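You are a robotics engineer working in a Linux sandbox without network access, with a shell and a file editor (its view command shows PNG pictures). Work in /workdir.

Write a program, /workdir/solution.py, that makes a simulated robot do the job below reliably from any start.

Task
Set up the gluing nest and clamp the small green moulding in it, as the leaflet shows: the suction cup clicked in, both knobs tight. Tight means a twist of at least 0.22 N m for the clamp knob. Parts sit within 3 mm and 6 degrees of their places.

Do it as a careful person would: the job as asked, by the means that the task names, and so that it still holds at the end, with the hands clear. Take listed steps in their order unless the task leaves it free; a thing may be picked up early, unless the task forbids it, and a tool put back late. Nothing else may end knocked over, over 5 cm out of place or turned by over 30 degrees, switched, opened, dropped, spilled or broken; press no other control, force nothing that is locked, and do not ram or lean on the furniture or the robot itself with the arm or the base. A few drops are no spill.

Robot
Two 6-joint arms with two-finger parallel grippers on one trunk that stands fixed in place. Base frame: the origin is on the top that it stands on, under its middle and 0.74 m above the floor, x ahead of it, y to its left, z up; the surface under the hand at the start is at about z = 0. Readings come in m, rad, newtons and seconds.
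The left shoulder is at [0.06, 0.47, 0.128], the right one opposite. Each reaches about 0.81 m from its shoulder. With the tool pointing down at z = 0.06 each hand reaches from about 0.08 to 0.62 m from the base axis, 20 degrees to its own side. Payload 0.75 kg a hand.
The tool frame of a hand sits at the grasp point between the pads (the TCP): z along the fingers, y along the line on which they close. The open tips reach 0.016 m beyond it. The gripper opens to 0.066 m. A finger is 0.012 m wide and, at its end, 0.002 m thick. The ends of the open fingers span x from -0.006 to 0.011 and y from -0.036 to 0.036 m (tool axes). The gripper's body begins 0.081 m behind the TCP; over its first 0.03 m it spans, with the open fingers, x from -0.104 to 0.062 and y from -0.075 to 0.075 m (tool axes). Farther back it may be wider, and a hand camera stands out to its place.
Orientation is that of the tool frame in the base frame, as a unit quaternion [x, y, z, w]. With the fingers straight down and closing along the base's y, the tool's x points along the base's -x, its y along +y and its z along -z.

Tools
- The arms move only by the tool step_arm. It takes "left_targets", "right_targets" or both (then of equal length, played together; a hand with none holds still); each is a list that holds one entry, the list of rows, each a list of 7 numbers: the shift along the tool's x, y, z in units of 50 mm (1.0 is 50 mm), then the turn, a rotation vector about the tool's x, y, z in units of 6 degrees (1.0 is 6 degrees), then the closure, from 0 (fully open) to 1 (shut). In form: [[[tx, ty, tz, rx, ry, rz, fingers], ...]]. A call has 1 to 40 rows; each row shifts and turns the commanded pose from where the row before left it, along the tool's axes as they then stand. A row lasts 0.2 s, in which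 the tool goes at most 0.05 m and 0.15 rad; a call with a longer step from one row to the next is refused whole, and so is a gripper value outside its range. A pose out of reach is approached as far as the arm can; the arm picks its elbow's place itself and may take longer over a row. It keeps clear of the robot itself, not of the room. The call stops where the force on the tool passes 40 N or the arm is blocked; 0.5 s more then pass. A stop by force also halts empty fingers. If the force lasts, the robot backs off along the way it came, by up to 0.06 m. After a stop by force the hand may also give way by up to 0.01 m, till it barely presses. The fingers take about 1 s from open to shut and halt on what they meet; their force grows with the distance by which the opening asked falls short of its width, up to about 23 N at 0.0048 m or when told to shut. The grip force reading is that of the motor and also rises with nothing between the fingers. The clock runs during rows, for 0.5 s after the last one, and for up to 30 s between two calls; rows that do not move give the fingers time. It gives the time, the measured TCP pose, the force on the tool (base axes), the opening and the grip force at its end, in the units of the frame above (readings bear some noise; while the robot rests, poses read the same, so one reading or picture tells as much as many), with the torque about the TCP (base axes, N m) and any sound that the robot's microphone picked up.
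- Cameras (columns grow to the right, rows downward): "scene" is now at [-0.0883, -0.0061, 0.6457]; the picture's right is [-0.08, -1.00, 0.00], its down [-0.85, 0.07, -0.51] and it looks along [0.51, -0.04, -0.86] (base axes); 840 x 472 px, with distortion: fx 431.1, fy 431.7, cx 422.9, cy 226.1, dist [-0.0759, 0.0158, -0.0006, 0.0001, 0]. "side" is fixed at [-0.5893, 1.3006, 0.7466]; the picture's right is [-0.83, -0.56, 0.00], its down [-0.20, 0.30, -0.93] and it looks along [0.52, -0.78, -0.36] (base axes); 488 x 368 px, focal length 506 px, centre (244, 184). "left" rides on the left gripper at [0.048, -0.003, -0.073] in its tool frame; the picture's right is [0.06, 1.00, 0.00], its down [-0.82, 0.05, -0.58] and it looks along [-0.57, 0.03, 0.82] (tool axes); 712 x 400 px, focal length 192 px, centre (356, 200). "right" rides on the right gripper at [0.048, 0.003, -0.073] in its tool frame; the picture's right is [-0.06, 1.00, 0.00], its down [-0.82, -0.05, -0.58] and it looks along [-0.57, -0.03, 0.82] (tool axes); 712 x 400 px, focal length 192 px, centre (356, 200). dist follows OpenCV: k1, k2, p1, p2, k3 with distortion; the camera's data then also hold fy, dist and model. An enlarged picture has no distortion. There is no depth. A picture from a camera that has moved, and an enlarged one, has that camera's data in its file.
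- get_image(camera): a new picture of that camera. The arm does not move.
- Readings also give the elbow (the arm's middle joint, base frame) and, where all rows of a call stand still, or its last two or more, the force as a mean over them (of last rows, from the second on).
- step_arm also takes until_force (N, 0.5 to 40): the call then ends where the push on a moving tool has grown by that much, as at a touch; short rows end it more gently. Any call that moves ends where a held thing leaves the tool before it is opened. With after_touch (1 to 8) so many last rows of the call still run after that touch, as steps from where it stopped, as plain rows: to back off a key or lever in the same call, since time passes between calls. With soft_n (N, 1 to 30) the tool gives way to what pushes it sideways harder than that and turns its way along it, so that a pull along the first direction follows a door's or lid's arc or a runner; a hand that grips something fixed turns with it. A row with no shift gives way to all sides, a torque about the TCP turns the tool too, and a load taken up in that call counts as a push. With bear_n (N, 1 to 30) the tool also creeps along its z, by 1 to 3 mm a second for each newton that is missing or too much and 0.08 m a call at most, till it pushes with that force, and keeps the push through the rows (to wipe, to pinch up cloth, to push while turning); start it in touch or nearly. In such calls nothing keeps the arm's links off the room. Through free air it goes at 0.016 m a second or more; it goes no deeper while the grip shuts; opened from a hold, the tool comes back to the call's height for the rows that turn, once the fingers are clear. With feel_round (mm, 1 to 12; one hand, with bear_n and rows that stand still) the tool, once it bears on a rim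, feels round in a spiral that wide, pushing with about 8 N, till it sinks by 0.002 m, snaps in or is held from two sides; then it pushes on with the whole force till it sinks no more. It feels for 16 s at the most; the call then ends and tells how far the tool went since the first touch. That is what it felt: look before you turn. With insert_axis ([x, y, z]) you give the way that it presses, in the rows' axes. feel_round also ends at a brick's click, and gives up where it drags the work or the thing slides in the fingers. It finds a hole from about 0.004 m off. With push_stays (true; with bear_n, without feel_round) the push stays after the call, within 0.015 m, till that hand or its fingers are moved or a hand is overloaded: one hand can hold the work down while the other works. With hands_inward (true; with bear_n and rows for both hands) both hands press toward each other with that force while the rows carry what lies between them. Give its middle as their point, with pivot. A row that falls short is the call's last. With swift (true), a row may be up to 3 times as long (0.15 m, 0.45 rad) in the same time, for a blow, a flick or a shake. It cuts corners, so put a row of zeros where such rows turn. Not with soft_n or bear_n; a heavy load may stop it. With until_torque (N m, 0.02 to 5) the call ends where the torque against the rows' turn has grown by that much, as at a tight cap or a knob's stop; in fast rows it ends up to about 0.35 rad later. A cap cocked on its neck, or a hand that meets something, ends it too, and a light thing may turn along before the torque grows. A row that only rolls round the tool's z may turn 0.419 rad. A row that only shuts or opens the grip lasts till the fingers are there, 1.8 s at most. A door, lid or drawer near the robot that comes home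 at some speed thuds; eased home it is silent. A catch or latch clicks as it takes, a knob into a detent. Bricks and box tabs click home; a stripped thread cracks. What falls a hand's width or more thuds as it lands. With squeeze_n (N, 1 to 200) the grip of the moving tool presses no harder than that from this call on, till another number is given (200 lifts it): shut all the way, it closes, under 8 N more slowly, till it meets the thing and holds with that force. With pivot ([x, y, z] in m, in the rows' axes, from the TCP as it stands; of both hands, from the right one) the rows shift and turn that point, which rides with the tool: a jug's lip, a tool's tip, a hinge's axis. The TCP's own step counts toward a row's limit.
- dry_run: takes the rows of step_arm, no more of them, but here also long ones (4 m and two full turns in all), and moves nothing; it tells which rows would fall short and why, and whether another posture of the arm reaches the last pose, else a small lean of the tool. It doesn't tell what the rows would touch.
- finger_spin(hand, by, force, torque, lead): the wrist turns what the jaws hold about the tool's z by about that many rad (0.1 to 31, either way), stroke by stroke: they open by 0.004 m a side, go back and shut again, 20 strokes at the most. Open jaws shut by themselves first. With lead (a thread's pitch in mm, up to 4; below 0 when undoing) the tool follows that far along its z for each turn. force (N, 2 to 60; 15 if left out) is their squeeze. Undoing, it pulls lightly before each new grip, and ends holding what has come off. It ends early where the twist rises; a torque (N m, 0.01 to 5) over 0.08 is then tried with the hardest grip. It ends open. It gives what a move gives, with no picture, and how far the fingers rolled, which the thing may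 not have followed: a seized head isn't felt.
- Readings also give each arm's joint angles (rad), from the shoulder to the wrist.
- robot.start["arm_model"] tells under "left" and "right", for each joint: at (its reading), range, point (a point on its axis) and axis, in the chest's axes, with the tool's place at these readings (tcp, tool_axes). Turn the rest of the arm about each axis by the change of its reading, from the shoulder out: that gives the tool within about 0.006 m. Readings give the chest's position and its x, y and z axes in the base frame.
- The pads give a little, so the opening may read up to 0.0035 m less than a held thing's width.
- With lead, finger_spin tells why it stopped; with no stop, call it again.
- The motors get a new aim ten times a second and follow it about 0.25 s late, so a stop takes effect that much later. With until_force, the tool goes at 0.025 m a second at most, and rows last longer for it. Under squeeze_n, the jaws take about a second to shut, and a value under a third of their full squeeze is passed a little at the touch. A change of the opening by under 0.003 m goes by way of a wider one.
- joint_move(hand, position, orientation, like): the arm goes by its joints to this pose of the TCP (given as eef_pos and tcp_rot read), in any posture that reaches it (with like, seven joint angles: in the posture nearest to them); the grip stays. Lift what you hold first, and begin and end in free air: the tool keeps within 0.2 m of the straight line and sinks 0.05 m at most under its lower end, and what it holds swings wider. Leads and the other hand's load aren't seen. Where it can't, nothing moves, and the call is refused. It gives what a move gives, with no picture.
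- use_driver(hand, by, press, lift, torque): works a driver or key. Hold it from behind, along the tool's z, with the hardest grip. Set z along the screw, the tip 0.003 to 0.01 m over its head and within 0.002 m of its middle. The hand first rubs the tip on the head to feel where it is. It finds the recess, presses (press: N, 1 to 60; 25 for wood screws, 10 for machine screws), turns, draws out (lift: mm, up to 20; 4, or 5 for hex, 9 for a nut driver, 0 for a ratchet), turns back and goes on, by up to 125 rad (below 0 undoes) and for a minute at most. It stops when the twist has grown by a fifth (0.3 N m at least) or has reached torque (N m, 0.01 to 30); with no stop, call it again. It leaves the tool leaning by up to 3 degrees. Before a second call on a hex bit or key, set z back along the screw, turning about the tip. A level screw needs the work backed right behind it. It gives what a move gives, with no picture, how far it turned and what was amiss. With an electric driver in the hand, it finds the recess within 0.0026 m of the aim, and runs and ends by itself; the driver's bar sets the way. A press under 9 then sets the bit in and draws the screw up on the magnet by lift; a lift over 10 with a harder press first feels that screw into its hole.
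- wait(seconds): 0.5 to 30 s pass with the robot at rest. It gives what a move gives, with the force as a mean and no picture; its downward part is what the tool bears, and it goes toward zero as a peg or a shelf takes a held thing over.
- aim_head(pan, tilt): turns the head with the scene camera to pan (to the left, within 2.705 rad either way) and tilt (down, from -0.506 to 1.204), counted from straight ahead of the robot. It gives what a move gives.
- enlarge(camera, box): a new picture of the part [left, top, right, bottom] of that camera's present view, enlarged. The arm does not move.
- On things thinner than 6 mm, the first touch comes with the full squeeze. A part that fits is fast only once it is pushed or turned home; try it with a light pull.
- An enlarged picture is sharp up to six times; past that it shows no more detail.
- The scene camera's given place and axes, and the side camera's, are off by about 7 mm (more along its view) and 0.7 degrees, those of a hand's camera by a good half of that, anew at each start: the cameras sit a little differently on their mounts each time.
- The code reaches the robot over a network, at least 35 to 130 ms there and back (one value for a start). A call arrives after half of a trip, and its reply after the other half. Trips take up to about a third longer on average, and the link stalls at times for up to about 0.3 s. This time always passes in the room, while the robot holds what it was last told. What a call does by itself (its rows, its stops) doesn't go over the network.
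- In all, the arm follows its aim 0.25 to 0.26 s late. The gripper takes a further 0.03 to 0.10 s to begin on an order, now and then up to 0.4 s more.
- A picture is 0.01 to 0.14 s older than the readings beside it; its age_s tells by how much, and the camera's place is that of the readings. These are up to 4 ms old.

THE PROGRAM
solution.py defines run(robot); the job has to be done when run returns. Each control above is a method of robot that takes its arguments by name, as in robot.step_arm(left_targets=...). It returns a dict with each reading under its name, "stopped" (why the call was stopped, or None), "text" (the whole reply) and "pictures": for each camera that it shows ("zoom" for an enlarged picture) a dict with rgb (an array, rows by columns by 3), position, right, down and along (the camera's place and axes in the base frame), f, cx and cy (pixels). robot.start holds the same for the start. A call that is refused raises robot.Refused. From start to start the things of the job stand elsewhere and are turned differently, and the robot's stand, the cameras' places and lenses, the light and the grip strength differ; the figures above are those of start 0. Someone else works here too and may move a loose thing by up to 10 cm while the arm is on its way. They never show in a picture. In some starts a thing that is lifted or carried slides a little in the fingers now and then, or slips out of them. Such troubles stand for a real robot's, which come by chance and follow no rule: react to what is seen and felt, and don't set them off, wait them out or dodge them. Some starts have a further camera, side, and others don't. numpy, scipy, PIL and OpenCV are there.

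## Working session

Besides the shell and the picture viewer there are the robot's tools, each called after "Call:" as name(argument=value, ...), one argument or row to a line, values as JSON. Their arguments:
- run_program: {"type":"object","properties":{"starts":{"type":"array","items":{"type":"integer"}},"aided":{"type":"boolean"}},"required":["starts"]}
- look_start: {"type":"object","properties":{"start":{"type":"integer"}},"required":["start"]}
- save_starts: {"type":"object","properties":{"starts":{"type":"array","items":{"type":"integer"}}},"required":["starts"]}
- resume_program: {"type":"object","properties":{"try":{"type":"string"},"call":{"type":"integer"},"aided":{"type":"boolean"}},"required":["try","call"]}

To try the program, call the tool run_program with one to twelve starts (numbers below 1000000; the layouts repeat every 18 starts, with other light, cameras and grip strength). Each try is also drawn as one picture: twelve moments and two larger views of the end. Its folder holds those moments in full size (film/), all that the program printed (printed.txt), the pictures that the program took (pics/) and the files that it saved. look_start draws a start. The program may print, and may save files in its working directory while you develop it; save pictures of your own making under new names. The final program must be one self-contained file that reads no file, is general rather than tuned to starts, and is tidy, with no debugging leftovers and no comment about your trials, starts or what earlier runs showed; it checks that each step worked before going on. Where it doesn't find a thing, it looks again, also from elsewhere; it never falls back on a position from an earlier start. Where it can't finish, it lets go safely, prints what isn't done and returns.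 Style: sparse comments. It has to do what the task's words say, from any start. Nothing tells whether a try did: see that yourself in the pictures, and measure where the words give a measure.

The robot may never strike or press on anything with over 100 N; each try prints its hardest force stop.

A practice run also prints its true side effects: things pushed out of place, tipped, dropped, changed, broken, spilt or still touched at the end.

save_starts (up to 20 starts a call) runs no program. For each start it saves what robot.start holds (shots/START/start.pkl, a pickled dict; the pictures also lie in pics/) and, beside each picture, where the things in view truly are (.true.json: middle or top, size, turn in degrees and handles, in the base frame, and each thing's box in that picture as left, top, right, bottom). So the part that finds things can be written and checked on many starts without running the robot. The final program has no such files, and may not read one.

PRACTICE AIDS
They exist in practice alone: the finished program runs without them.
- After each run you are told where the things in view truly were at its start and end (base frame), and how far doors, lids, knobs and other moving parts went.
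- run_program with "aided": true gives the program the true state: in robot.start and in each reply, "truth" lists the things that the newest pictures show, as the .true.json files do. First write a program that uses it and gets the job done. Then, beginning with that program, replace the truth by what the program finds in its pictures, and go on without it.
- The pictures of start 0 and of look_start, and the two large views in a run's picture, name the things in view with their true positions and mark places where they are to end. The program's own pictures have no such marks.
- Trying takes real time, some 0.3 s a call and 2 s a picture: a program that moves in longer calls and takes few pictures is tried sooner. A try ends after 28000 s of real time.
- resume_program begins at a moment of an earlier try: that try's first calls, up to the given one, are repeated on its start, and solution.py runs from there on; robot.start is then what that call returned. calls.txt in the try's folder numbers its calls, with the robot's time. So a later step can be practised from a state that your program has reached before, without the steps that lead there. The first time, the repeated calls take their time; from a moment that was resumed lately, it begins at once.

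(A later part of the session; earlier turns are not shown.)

```bash
cd /workdir; cat src/i_job.py
```

```text
CUP_PUSH, STIFFNESS = 24.0, 1.4 / MM
KNOB_TWIST, KNOB_SWING, KNOB_PITCH, KNOB_RUN = 0.37, 2.7, 1.25 * MM, 8 * MM


def park_pose(arm):
    return frame(DOWN, [0.25, 0.5 * arm.side, 0.25])


class Job:
    def __init__(self, robot):
        self.robot, self.head, self.room = robot, Head(robot), None
        self.arms = [Arm(robot, 'left'), Arm(robot, 'right')]
        self.busy = self.load = self.grip = self.last_seen = self.trouble = None
        self.twists, self.shaken = [], False

    def attempt(self, step, *arguments):
        try:
            step(*arguments)
            return True
        except (Trouble, self.robot.Refused, np.linalg.LinAlgError) as trouble:
            say('TROUBLE', step.__name__, trouble)  #dev
            self.trouble = Trouble(str(trouble))
            return False

    # Getting to know the room and the arms

    def survey(self):
        def look_round(pan, tilt):
            self.head.aim(pan, tilt)
            self.room = find_room(self.head)

        for arm in self.arms:
            arm.jump(park_pose(arm))
        if not any(self.attempt(look_round, *aim) for aim in ((0, 1.05), (0.08, 0.97), (-0.08, 1.12), (0, 1.02))):
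            raise self.trouble
        find_parts(self.room, self.head)
        for arm in self.arms:
            self.calibrate(arm)
        self.hunt([kind for kind, _ in STEPS])

    def is_roomy(self, arm, T):
        return pose_costs(arm, T, 0) < 4 and self.room.arm_clearance(arm, arm.joints_for(T)) > 0.025

    def calibrate(self, arm):
        """Looks at the plate from where the hand's true place is the least sure."""
        plate, poses = self.room.plate, []
        for _ in range(600):
            p = apply(plate, [RNG.uniform(-0.12, 0.04), arm.side * RNG.uniform(-0.08, 0.18), RNG.uniform(0.11, 0.15)])
            to = plate[:3, 3] - p
            turn, tilt, lean = RNG.uniform(-1, 1, 3) * [1.2, 0.5, 0.2]
            T = frame(rot_z(np.arctan2(to[1], to[0]) + turn) @ DOWN @ rot_y(tilt) @ rot_x(lean), p)
            x, y, z = apply(inv(arm.camera_pose(arm.joints_for(T))), plate[:3, 3])
            if len(poses) < 25 and abs(x) < 0.9 * z and abs(y) < 0.55 * z and self.is_roomy(arm, T):
                poses.append(T)
        while not (arm.tip_fit or arm.learn_fingertips()) or len(arm.sightings) < 4:
            if not poses:
                raise Trouble('the %s hand\'s camera could not be calibrated' % arm.name)
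            poses.sort(key=arm.doubt)
            if self.attempt(self.travel, arm, poses.pop()):
                arm.learn_plate(plate, self.room.blockers())

    def lookout(self, spot):
        """Brings a hand's camera to where it sees a spot, and looks for parts from there."""
        options = []
        for arm, turn, back in itertools.product(self.arms, np.arange(0, 360, 20) * DEG, (0.03, 0.1, 0.16, 0.22)):
            T = frame(rot_z(turn) @ DOWN, np.r_[spot[:2], 0.13] - rot_z(turn)[:, 0] * back)
            options.append((pose_costs(arm, T, 0) + 6 * back + RNG.uniform(0, 0.8) + 0.3 * (arm is not self.busy), arm, T))
        for _, arm, T in sorted(options, key=lambda option: option[0]):
            eye = arm.camera_pose(arm.joints_for(T))[:3, 3]
            hidden = any(shape.hides(apply(inv(P), [spot]), apply(inv(P), eye))[0] for shape, P in self.room.furniture + TRUNK)
            if not hidden and self.is_roomy(arm, T):
                self.travel(arm, T)
                if arm.closure > 0:
                    arm.jaws(FULL_OPENING)
                return find_parts(self.room, arm)

    def hunt(self, kinds):
        """Looks for lacking parts: where one seemed to be or was last seen, with the head, then all over the table."""
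        room, near, followed = self.room, self.last_seen, []
        spots = [*apply(room.furniture[0][1], [(0.1, 0.26, 0.02), (0.1, -0.26, 0.02)]),
                 *apply(room.plate, [(x, y, 0) for x in (0.15, -0.06) for y in (0.28, 0, -0.28)]),
                 *np.array([(0, 0.2, 0.02), (0, -0.2, 0.02)])]
        if near is not None:
            spots = [near * [1, 1, 0] + [0, 0, 0.03], None, *sorted(spots, key=lambda spot: norm(spot - near))]
        while spots and any(map(room.lacks, kinds)):
            room.hints.sort(key=lambda hint: -hint[1].merit())
            fresh = [fit.pose[:3, 3] for kind, fit in room.hints
                     if room.lacks(kind) and all(norm(fit.pose[:3, 3] - spot) > 0.04 for spot in followed)]
            if fresh and len(followed) < 4:
                followed.append(fresh[0])
                spots.insert(0, fresh[0] * [1, 1, 0] + [0, 0, 0.03])
            spot = spots.pop(0)
            say('HUNT', [kind.name for kind in kinds if room.lacks(kind)], spot)  #dev
            if spot is not None:
                self.attempt(self.lookout, spot)
            elif self.attempt(self.park):
                find_parts(room, self.head)
        for kind, fit in sorted(room.hints, key=lambda hint: -hint[1].merit()):
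            if kind in kinds:
                room.add(kind, fit)
        room.hints = []

    # Moving about

    def travel(self, arm, T):
        if self.busy is not arm:
            self.park()
        self.busy = arm
        for _ in range(2):
            if arm.adrift:
                arm.jump(raised(arm.pose, 0.008))
            arm.run(self.room.route(arm, T, self.load), rest=2)
            if not arm.adrift:
                return

    def park(self):
        if self.busy:
            self.travel(self.busy, park_pose(self.busy))
            self.busy = None

    def hand_clearance(self, arm, height):
        """The room round the fingers and their load, were they so much higher."""
        T, (part, held) = raised(arm.pose, height), self.load or (None, None)
        bodies = fingers_at(T, arm.width) + ([(part.kind.shape, T @ held)] if part else [])
        return min(self.room.clearance(bodies, part), *(lowest(*body) for body in bodies))

    def rise(self, arm, height):
        """Lifts the hand by so much, and farther till it and its load are clear."""
        start = arm.pose
        while height < 0.09 and self.hand_clearance(arm, height) < 8 * MM:
            if self.room.arm_clearance(arm, arm.joints_for(raised(start, height + 0.01))) < 4 * MM:
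                break
            height += 0.01
        if height > 0.015:
            arm.glide(raised(start, 0.012), 4 * MM, rest=0)
        if height > 0:
            arm.glide(raised(start, height), rest=2)

    # Taking

    def lose(self, part, why):
        self.room.parts.remove(part)
        self.last_seen, self.room.upset = part.centre, True
        if self.load and self.load[0] is part:
            self.load = None
        raise Trouble('the %s %s' % (part.kind.name, why))

    def sight(self, eye, part):
        """Finds a part anew near where it was."""
        room, kind = self.room, part.kind
        view = eye.look(part.centre, kind.shape.radius + 0.015)
        groups = itertools.chain([[part.pose] * 2], guesses(room, kind, view, view.pixel(part.centre)))
        fit = identify(room, view, kind, groups, room.stands + room.blockers(part) + eye.blockers(), 4, part)
        say('  sight', kind.name, fit.share, fit.count, np.array(kind.apart(fit.pose, part.pose)) * [1e3, 57.3], 'z', fit.pose[2, 3] * 1e3, fit.pose[2, 2])  #dev
        note('fit', 'sight', kind.name, cam=view.pose, prior=part.pose, fit=fit.pose)  #dev
        if fit.merit() < LIKELY:
            room.phantoms.append(part)
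            self.lose(part, 'is not where it was')
        part.pose, part.sure = kind.nearest(fit.pose, part.pose), part.sure or fit.merit() > SURE

    def reach(self, plan):
        """Comes down on a part and shuts the jaws."""
        room, arm, part, grasp = self.room, plan.arm, plan.part, plan.grasp
        arm.closure = 1 - plan.opening / FULL_OPENING
        self.travel(arm, raised(plan.start @ grasp.pose, TAKE_RISE))
        part.pose = plan.start
        self.sight(arm, part)
        T, (shift, turn) = part.pose @ grasp.pose, part.kind.apart(part.pose, plan.start)
        opening = room.room_cost(arm, T, TAKE_RISE, grasp.width, part)[1]
        if shift > 0.012 or turn > 15 * DEG or opening is None:
            raise Trouble('the %s lies otherwise than planned' % part.kind.name)
        arm.closure = 1 - opening / FULL_OPENING
        arm.glide(raised(T, 0.03))
        arm.sink(T, side=MM)
        arm.jaws(0, 5)
        say('  width', arm.width * 1e3, 'of', grasp.width * 1e3, 'miss', np.array(arm.miss(T)) * 1e3)  #dev
        if arm.width < 0.004:
            room.phantoms.append(part)
            self.lose(part, 'is not between the jaws')

    def nudge(self, part):
        arm, start, end = self.room.shove(self.arms, part)
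        say('NUDGE', arm.name, start[:3, 3] * 1e3, end[:3, 3] * 1e3, start[:3, 2])  #dev
        arm.closure = 1.0
        self.travel(arm, raised(start, TAKE_RISE))
        arm.sink(start, side=2 * MM)
        arm.glide(end, 4 * MM, free=False)
        self.rise(arm, 0.04)

    def take(self, plan):
        arm, part = plan.arm, plan.part
        self.reach(plan)
        held = inv(arm.pose) @ part.pose
        held[1, 3] -= apply(held @ plan.grasp.pose, PINCH)[1]
        self.load, self.grip = (part, held), plan.grasp.width
        self.rise(arm, 0.04)
        self.examine(arm)

    def examine(self, arm):
        """Checks that the load is still held, and measures how."""
        part, held = self.load
        kind, pinch = part.kind, arm.pose @ frame(p=PINCH)
        T = part.pose = arm.pose @ held
        if arm.width < 0.004:
            self.lose(part, 'is not in the hand')
        view = arm.look(part.centre, kind.shape.radius + 0.012)
        for mm, deg in (([2, 0.7, 2], [1.5, 5, 3]), ([5, 1, 5], [3, 14, 6]), ([8, 2, 8], [8, 30, 15])):
            cov = spread_at(T, pinch, mm, deg) + kind.spin
            fit = locate(view, kind.shape, T, cov, arm.blockers() + self.room.stands[:1], rounds=2)
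            say('  in hand', fit.share, fit.count, untwist(inv(pinch) @ kind.nearest(fit.pose, T) @ inv(T) @ pinch) * [1e3, 1e3, 1e3, 57, 57, 57], 'w', arm.width * 1e3)  #dev
            note('fit', 'inhand', kind.name, cam=view.pose, prior=T, fit=fit.pose)  #dev
            if fit.share > 0.62 and fit.count > 18:
                part.pose, part.sure = kind.nearest(fit.pose, T), True
                self.load = part, inv(arm.pose) @ part.pose
                return
        raise Trouble('the %s sits badly in the hand' % kind.name)

    # Setting down

    def best_turn(self, arm, goal, rise):
        part, held = self.load
        return self.room.best_pose(arm, part, Grasp(inv(held), self.grip, 0), part.kind.variants(goal), rise, 2 * HARDEST)

    def bring(self, arm, goal, entry):
        """Carries the load to over a goal. Returns the opening for letting go there."""
        _, goal, opening = self.best_turn(arm, goal, entry + GIVE_RISE)
        if goal is None:
            raise Trouble('the %s cannot be set down as it is held' % self.load[0].kind.name)
        self.travel(arm, raised(goal @ inv(self.load[1]), entry + GIVE_RISE))
        return opening

    def let_go(self, arm, opening):
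        arm.jaws(opening, 4)
        self.load = None
        self.rise(arm, 0.045)

    def set_down(self, arm, goal):
        opening = self.bring(arm, goal, 0)
        self.examine(arm)
        part, held = self.load
        part.pose = part.kind.nearest(goal, part.pose)
        T, point = part.pose @ inv(held), apply(held, part.kind.centre)
        arm.sink(raised(T, 3 * MM), point, 2 * MM)
        arm.glide(raised(T, -MM), 2 * MM, point, free=False)
        self.let_go(arm, opening)

    def put_aside(self, arm):
        self.rise(arm, 0)
        stopovers = self.room.stopovers(self.arms, self.load[0])
        self.set_down(arm, min(stopovers, key=lambda T: self.best_turn(arm, T, GIVE_RISE)[0]))

    def put_here(self, arm):
        """Lowers the load onto whatever is under it."""
        part = self.load[0]
        depth = next(depth for depth in np.arange(0, 0.6, 0.002) if self.hand_clearance(arm, -depth) < MM)
        self.attempt(arm.glide, raised(arm.pose, -depth), 5 * MM)
        part.pose = arm.pose @ self.load[1]
        self.let_go(arm, arm.width + 0.016)

    def recover(self):
        """Frees the working hand after a trouble."""
        self.shaken = True
        if self.load and self.busy.width < 0.004:
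            self.attempt(self.examine, self.busy)
        for step in (self.put_aside, self.put_here):
            if self.load:
                self.attempt(step, self.busy)
        if self.busy:
            if 0.004 < self.busy.width and self.busy.closure == 1:
                self.busy.jaws(self.busy.width + 0.01, 4)
            self.attempt(self.rise, self.busy, 0)

    # Fitting

    def lower(self, arm, T, foot, step):
        """Tells whether the load gets down to T. A chamfer may hold it up, or just the joints' friction."""
        aim = T
        if arm.miss(T, foot)[1] > 1.5 * MM:
            arm.glide(aim, step, foot, free=False)
        for radius in (3, 3.5, 4):
            off, lag = arm.miss(T, foot)
            say('  lower', (apply(arm.pose, foot) - apply(T, foot)) * 1e3, 'ang', untwist(arm.pose @ inv(T))[3:] / DEG, 'F', arm.push)  #dev
            if lag < 2.7 * MM or off > 3.5 * MM:
                break
            if arm.push > 7 or off > 2.5 * MM:
                arm.jiggle(radius * MM)
                say('  JIGGLE', arm.miss(T, foot)[1] * 1e3)  #dev
            else:
                aim = raised(aim, MM - lag)
                arm.glide(aim, step, foot, free=False)
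        off, lag = arm.miss(T, foot)
        return off < 3.5 * MM and lag < 4.5 * MM

    def insert(self, arm, goal, entry):
        """Lowers the load onto its seat, which it first meets `entry` above. Returns the opening for letting go."""
        room, part = self.room, self.load[0]
        kind = part.kind
        heights = [KNOB_RUN] if kind is KNOB else [entry - 8 * MM] + [4 * MM] * int(entry > 0.016) + [-MM]
        for _ in range(4):
            opening = self.bring(arm, goal, entry)
            arm.learn_plate(room.plate, room.blockers(part) + [(kind.shape, arm.pose @ self.load[1])])
            self.examine(arm)
            goal, held = kind.nearest(goal, part.pose), self.load[1]
            T, foot = goal @ inv(held), held[:3, 3]
            arm.sink(raised(T, entry + 3.5 * MM), foot)
            if all(self.lower(arm, raised(T, h), foot, (4 if 0 < h < entry - 0.016 else 2) * MM) for h in heights):
                self.examine(arm)
                say('  placed', (part.centre - apply(goal, kind.centre)) * 1e3, kind.apart(part.pose, goal)[1] / DEG)  #dev
                if kind.sits(part.pose, goal, 20 if kind is WASHER else 6):
                    return opening
            say('  BLOCKED')  #dev
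            room.failures.append(T)
            arm.glide(raised(T, entry + GIVE_RISE), 5 * MM, foot, rest=2)
            self.examine(arm)
        raise Trouble('the %s does not go onto its seat' % kind.name)

    def click_in(self, arm, cup, opening):
        """Presses the cup home, the harder if no snap is heard. A light pull frees it, so the hand lets go pressing."""
        start = arm.pose
        for _ in range(16):
            arm.press(3 * MM)
            say('  press', arm.push, arm.sound)  #dev
            home = arm.push > (CUP_PUSH / 2 if arm.sound == 'snap' else CUP_PUSH)
            if home or arm.miss(start)[1] < -6 * MM:
                break
        arm.press(min(9 - arm.push, 0) / STIFFNESS)
        self.let_go(arm, opening)
        cup.fast = home and arm.sound != 'pop'
        say('  CUP fast', cup.fast, arm.sound)  #dev

    def press_cup(self, plan):
        arm, cup, R = plan.arm, plan.part, (plan.start @ plan.grasp.pose)[:3, :3]
        T = frame(R, apply(cup.pose, [0, 0, CUP.height]) - R @ PINCH)
        arm.closure = 1.0
        self.travel(arm, raised(T, 0.03))
        arm.sink(raised(T, 8 * MM))
        arm.glide(T, 2 * MM, free=False)
        self.click_in(arm, cup, 0)

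    def knob_height(self, arm, knob, goal):
        view, prior = arm.look(knob.centre, 0.04), raised(goal, 3 * MM)
        fit = locate(view, KNOB.shape, prior, spread([1, 1, 4], [1.5, 1.5, 11]), arm.blockers(), rounds=3)
        say('  knob', fit.share, fit.count, (fit.pose[:3, 3] - goal[:3, 3]) * 1e3, fit.pose[2, 2])  #dev
        note('fit', 'knob', 'knob', cam=view.pose, prior=prior, fit=fit.pose)  #dev
        if fit.merit() < 0.4:
            self.lose(knob, 'is not seen on its stud')
        return fit.pose[2, 3] - goal[2, 3]

    def regrip(self, arm, knob, roll):
        """Opens, rolls back and comes back over the knob's axis."""
        arm.jaws(0.046)
        arm.roll(roll - arm.q[5])
        T = frame(rot_z(np.arctan2(-arm.pose[1, 0], -arm.pose[0, 0])) @ DOWN, apply(knob.pose, [0, 0, 0.026]))
        off, height = arm.miss(T)
        say('  regrip', off * 1e3, height * 1e3, arm.twist)  #dev
        if off > 1.5 * MM or abs(height) > 2.5 * MM:
            arm.glide(T, 3 * MM)

    def screw_down(self, arm, knob, goal):
        """Turns the gripped knob stroke by stroke till it bears, then tightens it."""
        self.load, height, idle = None, max(knob.pose[2, 3] - goal[2, 3], 0), [0.03]
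        for _ in range(18):
            if arm.width < 0.028:
                self.lose(knob, 'is not in the hand')
            start = arm.q[5]
            bears = arm.roll(KNOB_SWING - start, 0.41 if height > 3 * MM else 0.14, until_torque=0.12)
            say('  stroke', arm.q[5] - start, arm.twist, 'w', arm.width * 1e3, bears)  #dev
            idle += [] if bears else [arm.twist]
            height = max(height - KNOB_PITCH * (arm.q[5] - start) / (2 * np.pi), 0)
            knob.pose = raised(goal, height)
            self.regrip(arm, knob, -1.0 if bears else -KNOB_SWING)
            if bears:
                height = self.knob_height(arm, knob, goal)
            arm.jaws(0)
            if bears and height < 2 * MM:
                return self.tighten(arm, knob, np.clip(np.median(idle), 0, 0.12))
            if bears:
                arm.roll(-1.5, until_torque=0.4)
        raise Trouble('the knob does not run down its stud')

    def tighten(self, arm, knob, friction):
        while arm.width > 0.028 and arm.command[5] < KNOB_SWING and not knob.fast:
            arm.roll(np.clip(KNOB_TWIST + friction - arm.twist, 0.05, 0.2), rest=3)
            knob.fast = arm.twist - friction > KNOB_TWIST
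            say('  tighten', arm.q[5], arm.twist, 'friction', friction, 'w', arm.width * 1e3)  #dev
        if knob.fast:
            self.twists.append('%.2f' % (arm.twist - friction))

    def advance(self, kind, place):
        """Does the next thing toward filling a seat."""
        room = self.room
        goal, entry = room.plate @ place, kind.entry - place[2, 3]
        self.hunt([kind])
        loose = [part for part in room.parts if part.kind is kind and part.seat is None]
        if not loose:
            raise Trouble('no %s was found' % kind.name)
        part = next((part for part in loose if kind.sits(part.pose, goal)), None)
        if part and part.fast and part.sure:
            part.pose, part.seat = kind.nearest(goal, part.pose), place
            return
        choice = [part] if part else [stray for stray in loose if room.is_on_plate(stray)] or loose
        plan = room.next_move(self.arms, choice, goal, entry + GIVE_RISE)
        if plan is None and not part:
            self.attempt(self.nudge, choice[0])
        if plan is None or part and plan.goal is not goal:
            self.lose(choice[0], 'cannot be gripped as it lies')
        say('PLAN', kind.name, plan.arm.name, plan.cost, 'from', plan.part.centre * 1e3, 'direct' if plan.goal is goal else plan.goal[:3, 3] * 1e3, 'tilt', np.degrees(np.arccos(-(plan.start @ plan.grasp.pose)[2, 2].clip(-1, 1))), 'open', plan.opening * 1e3)  #dev
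        plan.arm.sound = None
        try:
            (self.fasten if part and not part.fast else self.move)(plan, goal, entry)
        except Trouble:
            room.failures.append(plan.start @ plan.grasp.pose)
            raise

    def check_moulding(self, arm):
        """Till the straps are on, a falling part can knock the moulding off its pins."""
        moulding = next(part for part in self.room.parts if part.kind is MOULDING)
        self.travel(arm, park_pose(arm))
        self.sight(self.head, moulding)
        if not MOULDING.sits(moulding.pose, self.room.plate @ moulding.seat):
            moulding.seat = None
            raise Trouble('the moulding was knocked off its pins')
        moulding.pose = self.room.plate @ moulding.seat

    def move(self, plan, goal, entry):
        arm, part = plan.arm, plan.part
        self.take(plan)
        if self.shaken and part.kind in (SPACER, STRAP):
            self.check_moulding(arm)
        self.shaken = False
        if plan.goal is not goal:
            return self.set_down(arm, plan.goal)
        opening = self.insert(arm, goal, entry)
        if part.kind is KNOB:
            self.screw_down(arm, part, goal)
        part.pose = part.kind.nearest(goal, part.pose)
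        if part.kind is CUP:
            self.click_in(arm, part, opening)
        else:
            self.let_go(arm, opening)
        self.sight(arm, part)

    def fasten(self, plan, goal, entry):
        """Makes a cup or a knob fast that already sits on its seat."""
        if plan.part.kind is CUP:
            self.press_cup(plan)
        else:
            self.reach(plan)
            self.screw_down(plan.arm, plan.part, goal)
            self.let_go(plan.arm, 0.05)
        self.sight(plan.arm, plan.part)

    def vacancies(self):
        filled = [part.seat for part in self.room.parts] if self.room else []
        return [(kind, place) for kind, places in STEPS for place in places if not any(place is other for other in filled)]

    def assemble(self):
        attempts = collections.Counter()
        while self.vacancies():
            kind, place = self.vacancies()[0]
            attempts[id(place)] += 1
            if attempts[id(place)] > 16:
                raise self.trouble or Trouble('the %s does not stay on its seat' % kind.name)
            if not self.attempt(self.advance, kind, place):
                self.recover()


def run(robot):
    robot = Spy(robot)  #dev
    job = Job(robot)
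    try:
        job.survey()
        job.assemble()
        print('All parts are fitted, the cup is clicked in, and the knobs took %s N m.' % ' and '.join(job.twists))
    except (Trouble, robot.Refused) as trouble:
        print('Stopped: %s. Not fitted: %s.' % (trouble, ', '.join(kind.name for kind, _ in job.vacancies())))
    except Exception:  #dev
        say(traceback.format_exc()); print(traceback.format_exc()[-400:])  #dev
    job.attempt(job.park)
    dump()  #dev
```

```bash
cd /workdir; cat src/g_plan.py; cat dev/n2.py; cat dev/f4.py; cat dev/mkresume.py; cat dev/mk.sh dev/final.sh
```

```text
FOREARM_SHAPE = Shape().lathe(0, 0, [(38, -30), (38, 330)], 25).finish()
TRUNK = [(POST, np.eye(4)), (ARM_BASE, seat(60, 470, 0)), (ARM_BASE, seat(60, -470, 0))]
TAKE_RISE, GIVE_RISE = 0.05, 0.016
HARDEST, STOPOVER = 14.0, 5.0


class Room:
    """What stands where, and ways through it."""

    def __init__(self, plate, rack, holder, leaflet, table):
        self.plate, self.holder, self.table = plate, holder, table
        self.parts, self.hints, self.phantoms, self.failures, self.upset = [], [], [], [], False
        far_edge = apply(inv(plate), table)[:, 0].max()
        self.stands = [(PLATE, plate), (RACK, rack), (HOLDER, holder)]
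        self.furniture = [(LEAFLET, leaflet), (WALL, plate @ frame(p=[far_edge, 0, -PLATE_TOP]))]

    def bodies(self, without=None):
        return self.stands + self.furniture + TRUNK + self.blockers(without)

    def lacks(self, kind):
        return len(dict(STEPS)[kind]) - sum(part.kind is kind for part in self.parts)

    def add(self, kind, fit):
        """Notes a part that was seen, unless it is one too many or the place is taken."""
        inner = apply(fit.pose, kind.inner)
        taken = any((shape.distance(apply(inv(P), inner)) < 0).mean() > 0.25 for shape, P in self.bodies())
        if self.lacks(kind) and not taken:
            self.parts.append(Part(kind, fit.pose, fit.merit() > SURE))

    def is_credible(self, kind, T):
        """Whether a doubtful find is neither sunk into something nor known to be false."""
        free = min(lowest(kind.shape, T), *(gap(kind.shape, T, *stand) for stand in self.stands[1:]))
        return free > -3 * MM and not any(old.kind is kind and kind.apart(old.pose, T)[0] < 0.01 for old in self.phantoms)

    def is_on_plate(self, part):
        return (np.abs(apply(inv(self.plate), part.centre)[:2]) < PLATE.high[:2]).all()

    def decks(self):
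        """The things that a part may rest on, with the heights of their tops."""
        flat = self.stands + [part.body for part in self.parts if part.kind is MOULDING]
        return [(shape, T, apply(T, shape.skin[0])[:, 2].max()) for shape, T in flat]

    def spots(self, view, uv, height):
        """Where the middle of a part may be that is seen at a pixel and lies so high over its support."""
        def depth(shape, T, z, p):
            return -shape.distance(apply(inv(T), [[p[0], p[1], z - MM]]))[0]

        low = view.ground(uv, height)[0]
        spots = [low] * all(depth(shape, T, z, low) < 0 or shape is not PLATE for shape, T, z in self.decks())
        for shape, T, z in self.decks():
            p = view.ground(uv, z + height)[0]
            spots += [p] * int(depth(shape, T, z, p) > -4 * MM)
        return spots or [low]

    def blockers(self, without=None):
        return [part.body for part in self.parts if part is not without]

    def clearance(self, bodies, without=None, reach=0.03):
        others = self.bodies(without)
        centres = np.array([apply(T, shape.middle) for shape, T in others])
        radii = np.array([shape.radius for shape, _ in others])
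        least = reach
        for shape, T in bodies:
            for k in np.flatnonzero(norm(centres - apply(T, shape.middle), axis=1) < radii + shape.radius + least):
                least = min(least, gap(shape, T, *others[k], max(least, 0)))
        return least

    def arm_clearance(self, arm, q, reach=0.03):
        elbow, wrist, _ = arm.links(q)
        axis = (wrist - elbow) / FOREARM
        fore = frame(rotv(np.cross(UP, axis) * angle(UP, axis) / norm(axis[:2])), elbow)
        palm = arm.true_pose(q)
        return min(self.clearance([(PALM, palm), (FOREARM_SHAPE, fore)], reach=reach), lowest(PALM, palm))

    def room_cost(self, arm, T, rise, width, part):
        """The cost of the hand's tightness on its way down to T, and how far the jaws may open there."""
        floor = min(lowest(*finger) for finger in fingers_at(T, width))
        if floor < -2.5 * MM:
            return np.inf, None
        palm = min(self.arm_clearance(arm, arm.joints_for(raised(T, h)), 0.02) for h in (0, rise))
        best = np.inf, None
        for spare, cost in ((0.016, 0), (0.009, 0.4), (0.005, 1.5)) * int(palm > 0.006):
            opening = min(width + spare, FULL_OPENING)
            fingers = fingers_at(T, opening) + fingers_at(T, width) + fingers_at(raised(T, 0.015), opening)
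            free = self.clearance(fingers, part, 0.008)
            if free > -2.5 * MM:
                own = min(0.012, *(own_clearance(arm, arm.joints_for(raised(T, h)), opening) for h in (0, rise / 2, rise)))
                cost += 2 * (1 - free / 0.008) ** 2 + 2 * (1 - palm / 0.02) ** 2 + 3 * (1 - own / 0.012) ** 2
                best = min(best, (cost + 2.5 * max(1 - free / MM, 0) + 2.5 * max(0.5 - floor / MM, 0), opening))
            if best[0] < 0.4:
                break
        return best

    def best_pose(self, arm, part, grasp, poses, rise, limit=HARDEST):
        """Of some poses of the part, the one at which a grasp works best: its cost, the pose and the jaws' opening."""
        hands = poses @ grasp.pose
        best, costs = (limit, None, None), pose_costs(arm, hands, rise)
        for T in self.failures:
            alike = np.exp(4 * ((hands[:, :3, :3] * T[:3, :3]).sum((1, 2)) - 3))
            costs += alike * (norm(hands[:, :3, 3] - T[:3, 3], axis=1) < 0.025)
        for k in np.argsort(costs):
            if costs[k] >= best[0] - 0.05:
                break
            extra, opening = self.room_cost(arm, hands[k], rise, grasp.width, part)
            if costs[k] + extra < best[0]:
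                best = costs[k] + extra, poses[k], opening
        return best

    def plan(self, arms, part, start, goal, rise, limit=HARDEST, plumb=False):
        """The best way to take the part at `start` and set it down at `goal` in one grasp."""
        kind, best = part.kind, None
        starts, goals = kind.variants(start), kind.variants(goal)
        grasps = [grasp for grasp in kind.grasps if not plumb or grasp.pose[2, 2] < -0.999]
        held = np.array([grasp.pose for grasp in grasps])[:, None]
        options = []
        for arm in arms:
            takes, gives = pose_costs(arm, starts @ held, TAKE_RISE).min(1), pose_costs(arm, goals @ held, rise).min(1)
            options += [(grasp.cost + take + give, give, arm, grasp) for grasp, take, give in zip(grasps, takes, gives)]
        for bound, give, arm, grasp in sorted(options, key=lambda option: option[0]):
            if bound >= limit - 0.05:
                break
            take, taken, opening = self.best_pose(arm, part, grasp, starts, TAKE_RISE, limit - give - grasp.cost)
            if taken is not None:
                give, given, _ = self.best_pose(arm, part, grasp, goals, rise, limit - take - grasp.cost)
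                if given is not None:
                    limit = grasp.cost + take + give
                    best = Plan(limit, arm, part, grasp, taken, opening, goal)
        return best

    def free_spots(self, arms, part):
        """Clear places on the table: one handy for each arm, and two that both reach."""
        spots = np.array(list(itertools.product(np.arange(0.06, 0.5, 0.02), np.arange(-0.4, 0.41, 0.02), [0.01])))
        room = np.min([shape.distance(apply(inv(T), spots)) for shape, T in self.bodies(part)], 0) - part.kind.shape.radius
        reach = np.array([norm(spots[:, :2] - arm.shoulder[:2], axis=1) for arm in arms])
        tight = np.where(room > 0.012, np.maximum(0.07 - room, 0), np.inf) + 0.3 * np.maximum(0.2 - norm(spots, axis=1), 0)
        shared = tight + np.maximum(reach.max(0) - 0.5, 0)
        chosen = [(tight + 0.3 * np.abs(r - 0.33)).argmin() for r in reach] + [shared.argmin()]
        chosen.append((shared + (norm(spots - spots[chosen[-1]], axis=1) < 0.1)).argmin())
        return spots[chosen] * [1, 1, 0]

    def stopovers(self, arms, part):
        """Poses in which the part can be left on the table."""
        kind = part.kind
        for spot, rest in itertools.product(self.free_spots(arms, part), kind.rests):
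            for a in [0] if kind.is_round and abs(rest[2, 2]) > 0.95 else np.arange(0, 360, 30) * DEG:
                yield frame(rot_z(a), spot) @ shifted(rest, -apply(rest, kind.centre) * [1, 1, 0])

    def next_move(self, arms, parts, goal, rise):
        """The move that best brings one of the parts to its seat: straight there, or to the table for a new grasp."""
        kind = parts[0].kind
        plans = [self.plan(arms, part, part.pose, goal, rise, plumb=kind is KNOB) for part in parts]
        best = min(filter(None, plans), key=lambda plan: plan.cost, default=None)
        limit = best.cost - STOPOVER if best else 2 * HARDEST
        for part in parts if limit > 0 else []:
            for T in self.stopovers(arms, part):
                shaky = 4 * (kind in (PIN, CUP) and T[2, 2] > 0.95)
                first = self.plan(arms, part, part.pose, T, GIVE_RISE, min(limit - shaky, HARDEST))
                second = first and self.plan(arms, part, T, goal, rise, min(limit - shaky - first.cost, HARDEST), kind is KNOB)
                if second:
                    best, limit = first, first.cost + second.cost + shaky
        for part in parts if best is None else []:
            plans = [self.plan(arms, part, part.pose, T, GIVE_RISE) for T in self.stopovers(arms, part)]
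            best = best or min(filter(None, plans), key=lambda plan: plan.cost - 20 * plan.goal[2, 2], default=None)
        return best

    def shove(self, arms, part):
        """The arm, and the ends of a rising push with shut fingertips that tips a part over or moves it toward free room."""
        points, options = apply(part.pose, part.kind.shape.points), []
        top, low = points[:, 2].max(), max(points[:, 2].max() - 0.016, points[:, 2].min() + 5 * MM)
        for arm, a in itertools.product(arms, np.arange(0, 360, 15) * DEG):
            way = rot_z(a)[:, 0]
            depth = ((part.centre - points) @ way).max()
            tip = np.r_[(part.centre - way * (depth + 0.016))[:2], low]
            turns = [rot_z(a + turn) @ DOWN @ rot_y(tilt) for turn in (0, np.pi) for tilt in (-0.5, 0, 0.5)]
            poses = np.array([frame(R, tip - R @ PINCH) for R in turns])
            cost, start, _ = self.best_pose(arm, None, Grasp(np.eye(4), 0, 0), poses, TAKE_RISE)
            free = self.clearance([(part.kind.shape, shifted(part.pose, way * 0.025 + UP * 4 * MM))], part)
            if start is not None and free > 0:
                end = shifted(start, way * 0.036 + UP * (top - low))
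                options.append((cost + self.room_cost(arm, end, 0, 0, part)[0] + 100 * (2 * depth - free), arm, start, end))
        cost, *push = min(options, key=lambda option: option[0], default=[np.inf])
        if cost == np.inf:
            raise Trouble('the %s cannot be pushed' % part.kind.name)
        return push

    def route(self, arm, goal, load=None):
        """Joint angles along a free way to the pose `goal`."""
        ends = [arm.q, arm.joints_for(goal)]
        if (ends[1] < JOINT_LOW - 0.05).any() or (ends[1] > JOINT_HIGH + 0.05).any():
            raise Trouble('out of the %s arm\'s reach' % arm.name)
        part, held = load or (None, None)

        def room_at(q):
            T, opening = arm.true_pose(q), max(arm.width, (1 - arm.closure) * FULL_OPENING)
            bodies = fingers_at(T, opening) + ([(part.kind.shape, T @ held)] if part else [])
            return min(self.clearance(bodies, part, 0.02), self.arm_clearance(arm, q, 0.02),
                       own_clearance(arm, q, opening) + 0.005, *(lowest(*b) for b in bodies))

        def detour(q, rise, draw, swing=0.0):
            T = raised(arm.true_pose(q), rise)
            out = T[:3, 3] - T[:3, 2] * HAND - arm.shoulder
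            span = norm(out[:2])
            radius = min(max(span - draw, min(span, 0.22)), np.sqrt(max(0.585 ** 2 - out[2] ** 2, 0.01)))
            q = arm.joints_for(shifted(T, np.r_[out[:2], 0] * (radius / span - 1)))
            q[0] += swing
            if draw > 0.2:
                q[3:5] = 0, np.pi - q[1] - q[2]
            return np.clip(q, JOINT_LOW, JOINT_HIGH)

        def length(a, b):
            return max(norm(arm.forward(a)[:3, 3] - arm.forward(b)[:3, 3]) / 0.035, np.abs(b - a).max() / 0.13)

        def is_free(a, b, growth):
            along = np.linspace(a, b, int(1.6 * length(a, b)) + 2)[1:]
            for q in along[np.argsort(np.arange(len(along)) % 4, kind='stable')[::-1]]:
                needed = min(0.019, *(room + growth * norm(arm.true_pose(q)[:3, 3] - p) for room, p in tight))
                if room_at(q) < needed:
                    return False
            return True

        def explore(growth):
            queue, came = [(0, 0, 0, None)], {}
            while queue and 1 not in came:
                _, cost, k, parent = heapq.heappop(queue)
                if k not in came and (parent is None or is_free(nodes[parent], nodes[k], growth)):
                    came[k] = parent
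                    for j in set(range(len(nodes))) - set(came):
                        total = cost + length(nodes[k], nodes[j]) + 1
                        heapq.heappush(queue, (total + length(nodes[j], nodes[1]), total, j, k))
            return came

        tight = [(room_at(q) - 2.5 * MM, arm.true_pose(q)[:3, 3]) for q in ends]
        stages = [*itertools.product((0.04, 0.11, 0), (0.06, 0.15, 0)), (-0.012, 0.09), (0.1, 0.25), (0.2, 0.25),
                  (0.02, 0.04, 0.2), (0.02, 0.04, -0.2)]
        nodes = ends + [detour(q, *stage) for q in ends for stage in stages if any(stage)]
        came = next((came for came in map(explore, (0.15, 0.02)) if 1 in came), None)
        if came is None:
            raise Trouble('there is no free way for the %s arm' % arm.name)
        path, k = [], 1
        while k:
            a, b = nodes[came[k]], nodes[k]
            path, k = [*np.linspace(a, b, int(length(a, b)) + 2)[1:], b] + path, came[k]
        return path


class Plan:
    def __init__(self, cost, arm, part, grasp, start, opening, goal):
        self.cost, self.arm, self.part, self.grasp = cost, arm, part, grasp
        self.start, self.opening, self.goal = start, opening, goal


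def pose_costs(arm, T, rise):
    """How awkward it is for the arm to come down to each of the poses from `rise` above, the room aside."""
    down, lean = -T[..., 2, 2], np.abs(T[..., 2, 1])
    cost = np.where((down > 0.42) & (lean < 0.25), (np.arccos(down.clip(-1, 1)) / (32 * DEG)) ** 2 + 8 * lean, np.inf)
    for height in (0, rise):
        q = arm.joints_for(frame(p=[0, 0, height]) @ T)
        spare = np.minimum(q - JOINT_LOW, JOINT_HIGH - q)
        cost = cost + np.where(spare > 0, 6 * np.maximum(0.3 - spare, 0) ** 2, np.inf).sum(-1)
        cost = cost + 0.01 * q[..., 5] ** 2 + 15 * np.maximum(0.9 - q[..., 2], 0) ** 2
    return cost


def own_clearance(arm, q, opening):
    T = arm.forward(q)
    return KEEP_OUT.distance(np.vstack([apply(P, shape.points) for shape, P in [(PALM, T)] + fingers_at(T, opening)])).min()


def lowest(shape, T):
    return (shape.points @ T[2, :3]).min() + T[2, 3]
from j1 import *
def shot(run, call):
    calls = [l.split() for l in open('../runs/%s/calls.txt' % run)]
    ks = [int(c[0]) for c in calls if c[3] in ('enlarge', 'get_image')]
    d = load(pics(run)[ks.index(call)]); return View(d, given_pose(d))
def red_middle(v):
    rgb = v.rgb.astype(float); m = np.uint8((rgb[..., 0] > 1.8 * rgb[..., 1]) & (rgb[..., 0] > 1.8 * rgb[..., 2]) & (rgb[..., 1] < 1.35 * rgb[..., 2]))
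    _, lab, st, cen = cv2.connectedComponentsWithStats(m); return cen[1 + st[1:, 4].argmax()]
if __name__ == '__main__':
    ims = []
    for call in (502, 504, 470, 489, 609, 661):
        v = shot('036_start81', call); uv = red_middle(v); out = []
        for rest in KNOB.rests[:2]:
            mid = apply(rest, KNOB.shape.middle); T = frame(p=v.ground(uv, mid[2])[0]) @ shifted(rest, -mid)
            f = max((fit_part(v, KNOB, T, [], 5, 4, 3) for _ in range(4)), key=Fit.merit)
            out.append('%.2f (share %.2f n %d z %.1f)' % (f.merit(), f.share, f.count, lowest(KNOB.shape, f.pose) * 1e3))
            im = v.rgb.copy()
            for u in v.visible(KNOB.shape, f.pose)[1]: cv2.circle(im, tuple(map(int, u)), 2, (0, 255, 255), -1)
            c = v.pixel(apply(f.pose, KNOB.centre)).astype(int); r = int(v.f * 0.026 / norm(f.pose[:3, 3] - v.pose[:3, 3]))
            ims.append(cv2.resize(im[max(c[1] - r, 0):c[1] + r, max(c[0] - r, 0):c[0] + r], (380, 380)))
        print(call, out)
    sheet(ims, 4, '/tmp/s.png', w=1400)
from f1 import *
import os
KINDS = {k.name: k for k, _ in STEPS}
class R: pass
def arms_of(s):
    r = R(); r.start = pickle.load(open('../shots/%d/start.pkl' % s, 'rb')); return [Arm(r, 'left'), Arm(r, 'right')]
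def room_of(s):
    px, py = plate_xy(s); P = frame(p=[px, py, PLATE_TOP]); tr = truth(s)
    leaf = next(t for t in tr if t['name'] == 'leaflet'); F = raised(P, -PLATE_TOP)
    room = Room(P, F @ seat(140, 270, 0), F @ seat(140, -220, 0), frame(rot_z((leaf['yaw'] + 90) * DEG), [leaf['centre'][0] - 0.094, leaf['centre'][1], 0]), apply(F, [(-0.4, -0.58, 0), (0.403, -0.58, 0), (0.403, 0.58, 0), (-0.4, 0.58, 0)]))
    seen = []
    if os.path.exists('room%d.pkl' % (s % 18 + 18)):
        st, _, _, seen = pickle.load(open('room%d.pkl' % (s % 18 + 18), 'rb')); seen = [(n, P @ inv(st[0]) @ T) for n, T in seen]
    for t in tr:
        kind = next((k for k, _ in STEPS if k.name in t['name']), None)
        if kind is None: continue
        c = np.array(t['centre']); m = [T for n, T in seen if n == kind.name and norm(apply(T, kind.shape.middle) - c) < 0.012]
        if m: T = m[0]
        else:
            T = frame(rot_z((t['yaw'] + (90 if kind is BLOCK else 0)) * DEG)) @ kind.rests[1 if t['tilt'] > 45 else 0]
            T = shifted(T, np.r_[(c - apply(T, kind.shape.middle))[:2], t['foot_top_z'][0] if t['tilt'] < 10 else 0])
        room.parts.append(Part(kind, T))
    return room
def park(arm): return frame(DOWN, [0.25, 0.5 * arm.side, 0.25])
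def go(room, arm, T, load=None):
    try: path = room.route(arm, T, load)
    except Trouble as e: print('    NO ROUTE', arm.name, arm.pose[:3, 3], arm.q, '->', T[:3, 3], arm.joints_for(T), load and load[0].kind.name); path = []
    arm.q = arm.joints_for(T); return len(path)
if __name__ == '__main__':
  for s in [int(a) for a in sys.argv[1:]]:
    t0 = time.time(); room, arms = room_of(s), arms_of(s); out = []; rows = 0; busy = None
    for a in arms: a.q = a.joints_for(park(a))
    for kind, seats in STEPS:
        for st in seats:
            goal = room.plate @ st; rise = kind.entry - st[2, 3] + GIVE_RISE
            for k in range(4):
                plan = room.next_move(arms, [p for p in room.parts if p.kind is kind and p.seat is None], goal, rise)
                if plan is None: out.append('\n   NONE %s' % kind.name); break
                arm, part = plan.arm, plan.part; direct = plan.goal is goal; T = plan.start @ plan.grasp.pose
                if busy not in (None, arm): rows += go(room, busy, park(busy))
                busy = arm; arm.closure = 1 - plan.opening / FULL_OPENING; arm.width = plan.opening; rows += go(room, arm, raised(T, TAKE_RISE))
                _, G, rel = room.best_pose(arm, part, plan.grasp, kind.variants(plan.goal), rise if direct else GIVE_RISE)
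                arm.closure = 1; arm.width = plan.grasp.width; G = G @ plan.grasp.pose
                rows += go(room, arm, raised(G, rise if direct else GIVE_RISE), (part, inv(plan.grasp.pose)))
                part.pose = plan.goal; arm.q = arm.joints_for(raised(G, max(rise, 0.05))); arm.width = rel
                if plan.cost > 2.5 or not direct: out.append('%s%s %s %.1f t%.0f/%.0f o%.0f' % (kind.name.split()[-1], '' if direct else '>via(%.0f,%.0f,%.1f)' % (*plan.goal[:2, 3] * 1e3, plan.goal[2, 2]), arm.name[0], plan.cost, np.degrees(np.arccos(-T[2, 2].clip(-1, 1))), np.degrees(np.arccos(-G[2, 2].clip(-1, 1))), (plan.opening - plan.grasp.width) * 1e3))
                if direct: part.seat = st; break
    print(s, 'secs %.0f rows %d' % (time.time() - t0, rows), '; '.join(out), flush=True)
"""mkresume.py RUN 'expr for number of seated parts': writes resume.py with that run's measured room"""
import pickle, sys, numpy as np
Vs = pickle.load(open('../runs/%s/views.pkl' % sys.argv[1], 'rb'))
p = max(k for k in Vs if Vs[k]['cam'] == 'scene'); st, leaf, table, _ = Vs[p]['room']
A = lambda x: 'np.array(%r)' % np.asarray(x).tolist()
open('resume.py', 'w').write('''

_survey = Job.survey


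def find_room(head):
    room = Room(%s)
    head.viewpoint = %s
    room.table[[0, 3], 0] = -0.12
    for kind, place in [(k, p) for k, ps in STEPS for p in ps][:%s]:
        room.parts.append(Part(kind, room.plate @ place))
        room.parts[-1].seat, room.parts[-1].fast = place, True
    room.upset = True
    return room


def _resumed_survey(self):
    _survey(self)
    self.shaken = True


Job.survey = _resumed_survey
''' % (', '.join(map(A, [*st, leaf, table])), A(Vs[p]['pose']), sys.argv[2]))
#!/bin/bash
# mk.sh extra files...: development build
cd /workdir; cat src/[a-y]_*.py dev/devlog.py "$@" > solution.py; python3 -m py_compile solution.py
#!/bin/bash
# final.sh: the build without development lines
cd /workdir; cat src/[a-y]_*.py | grep -v '#dev$' > solution.py; python3 -m py_compile solution.py; grep -n -E "say\(|note\(|Spy|dump\(|traceback" solution.py
```

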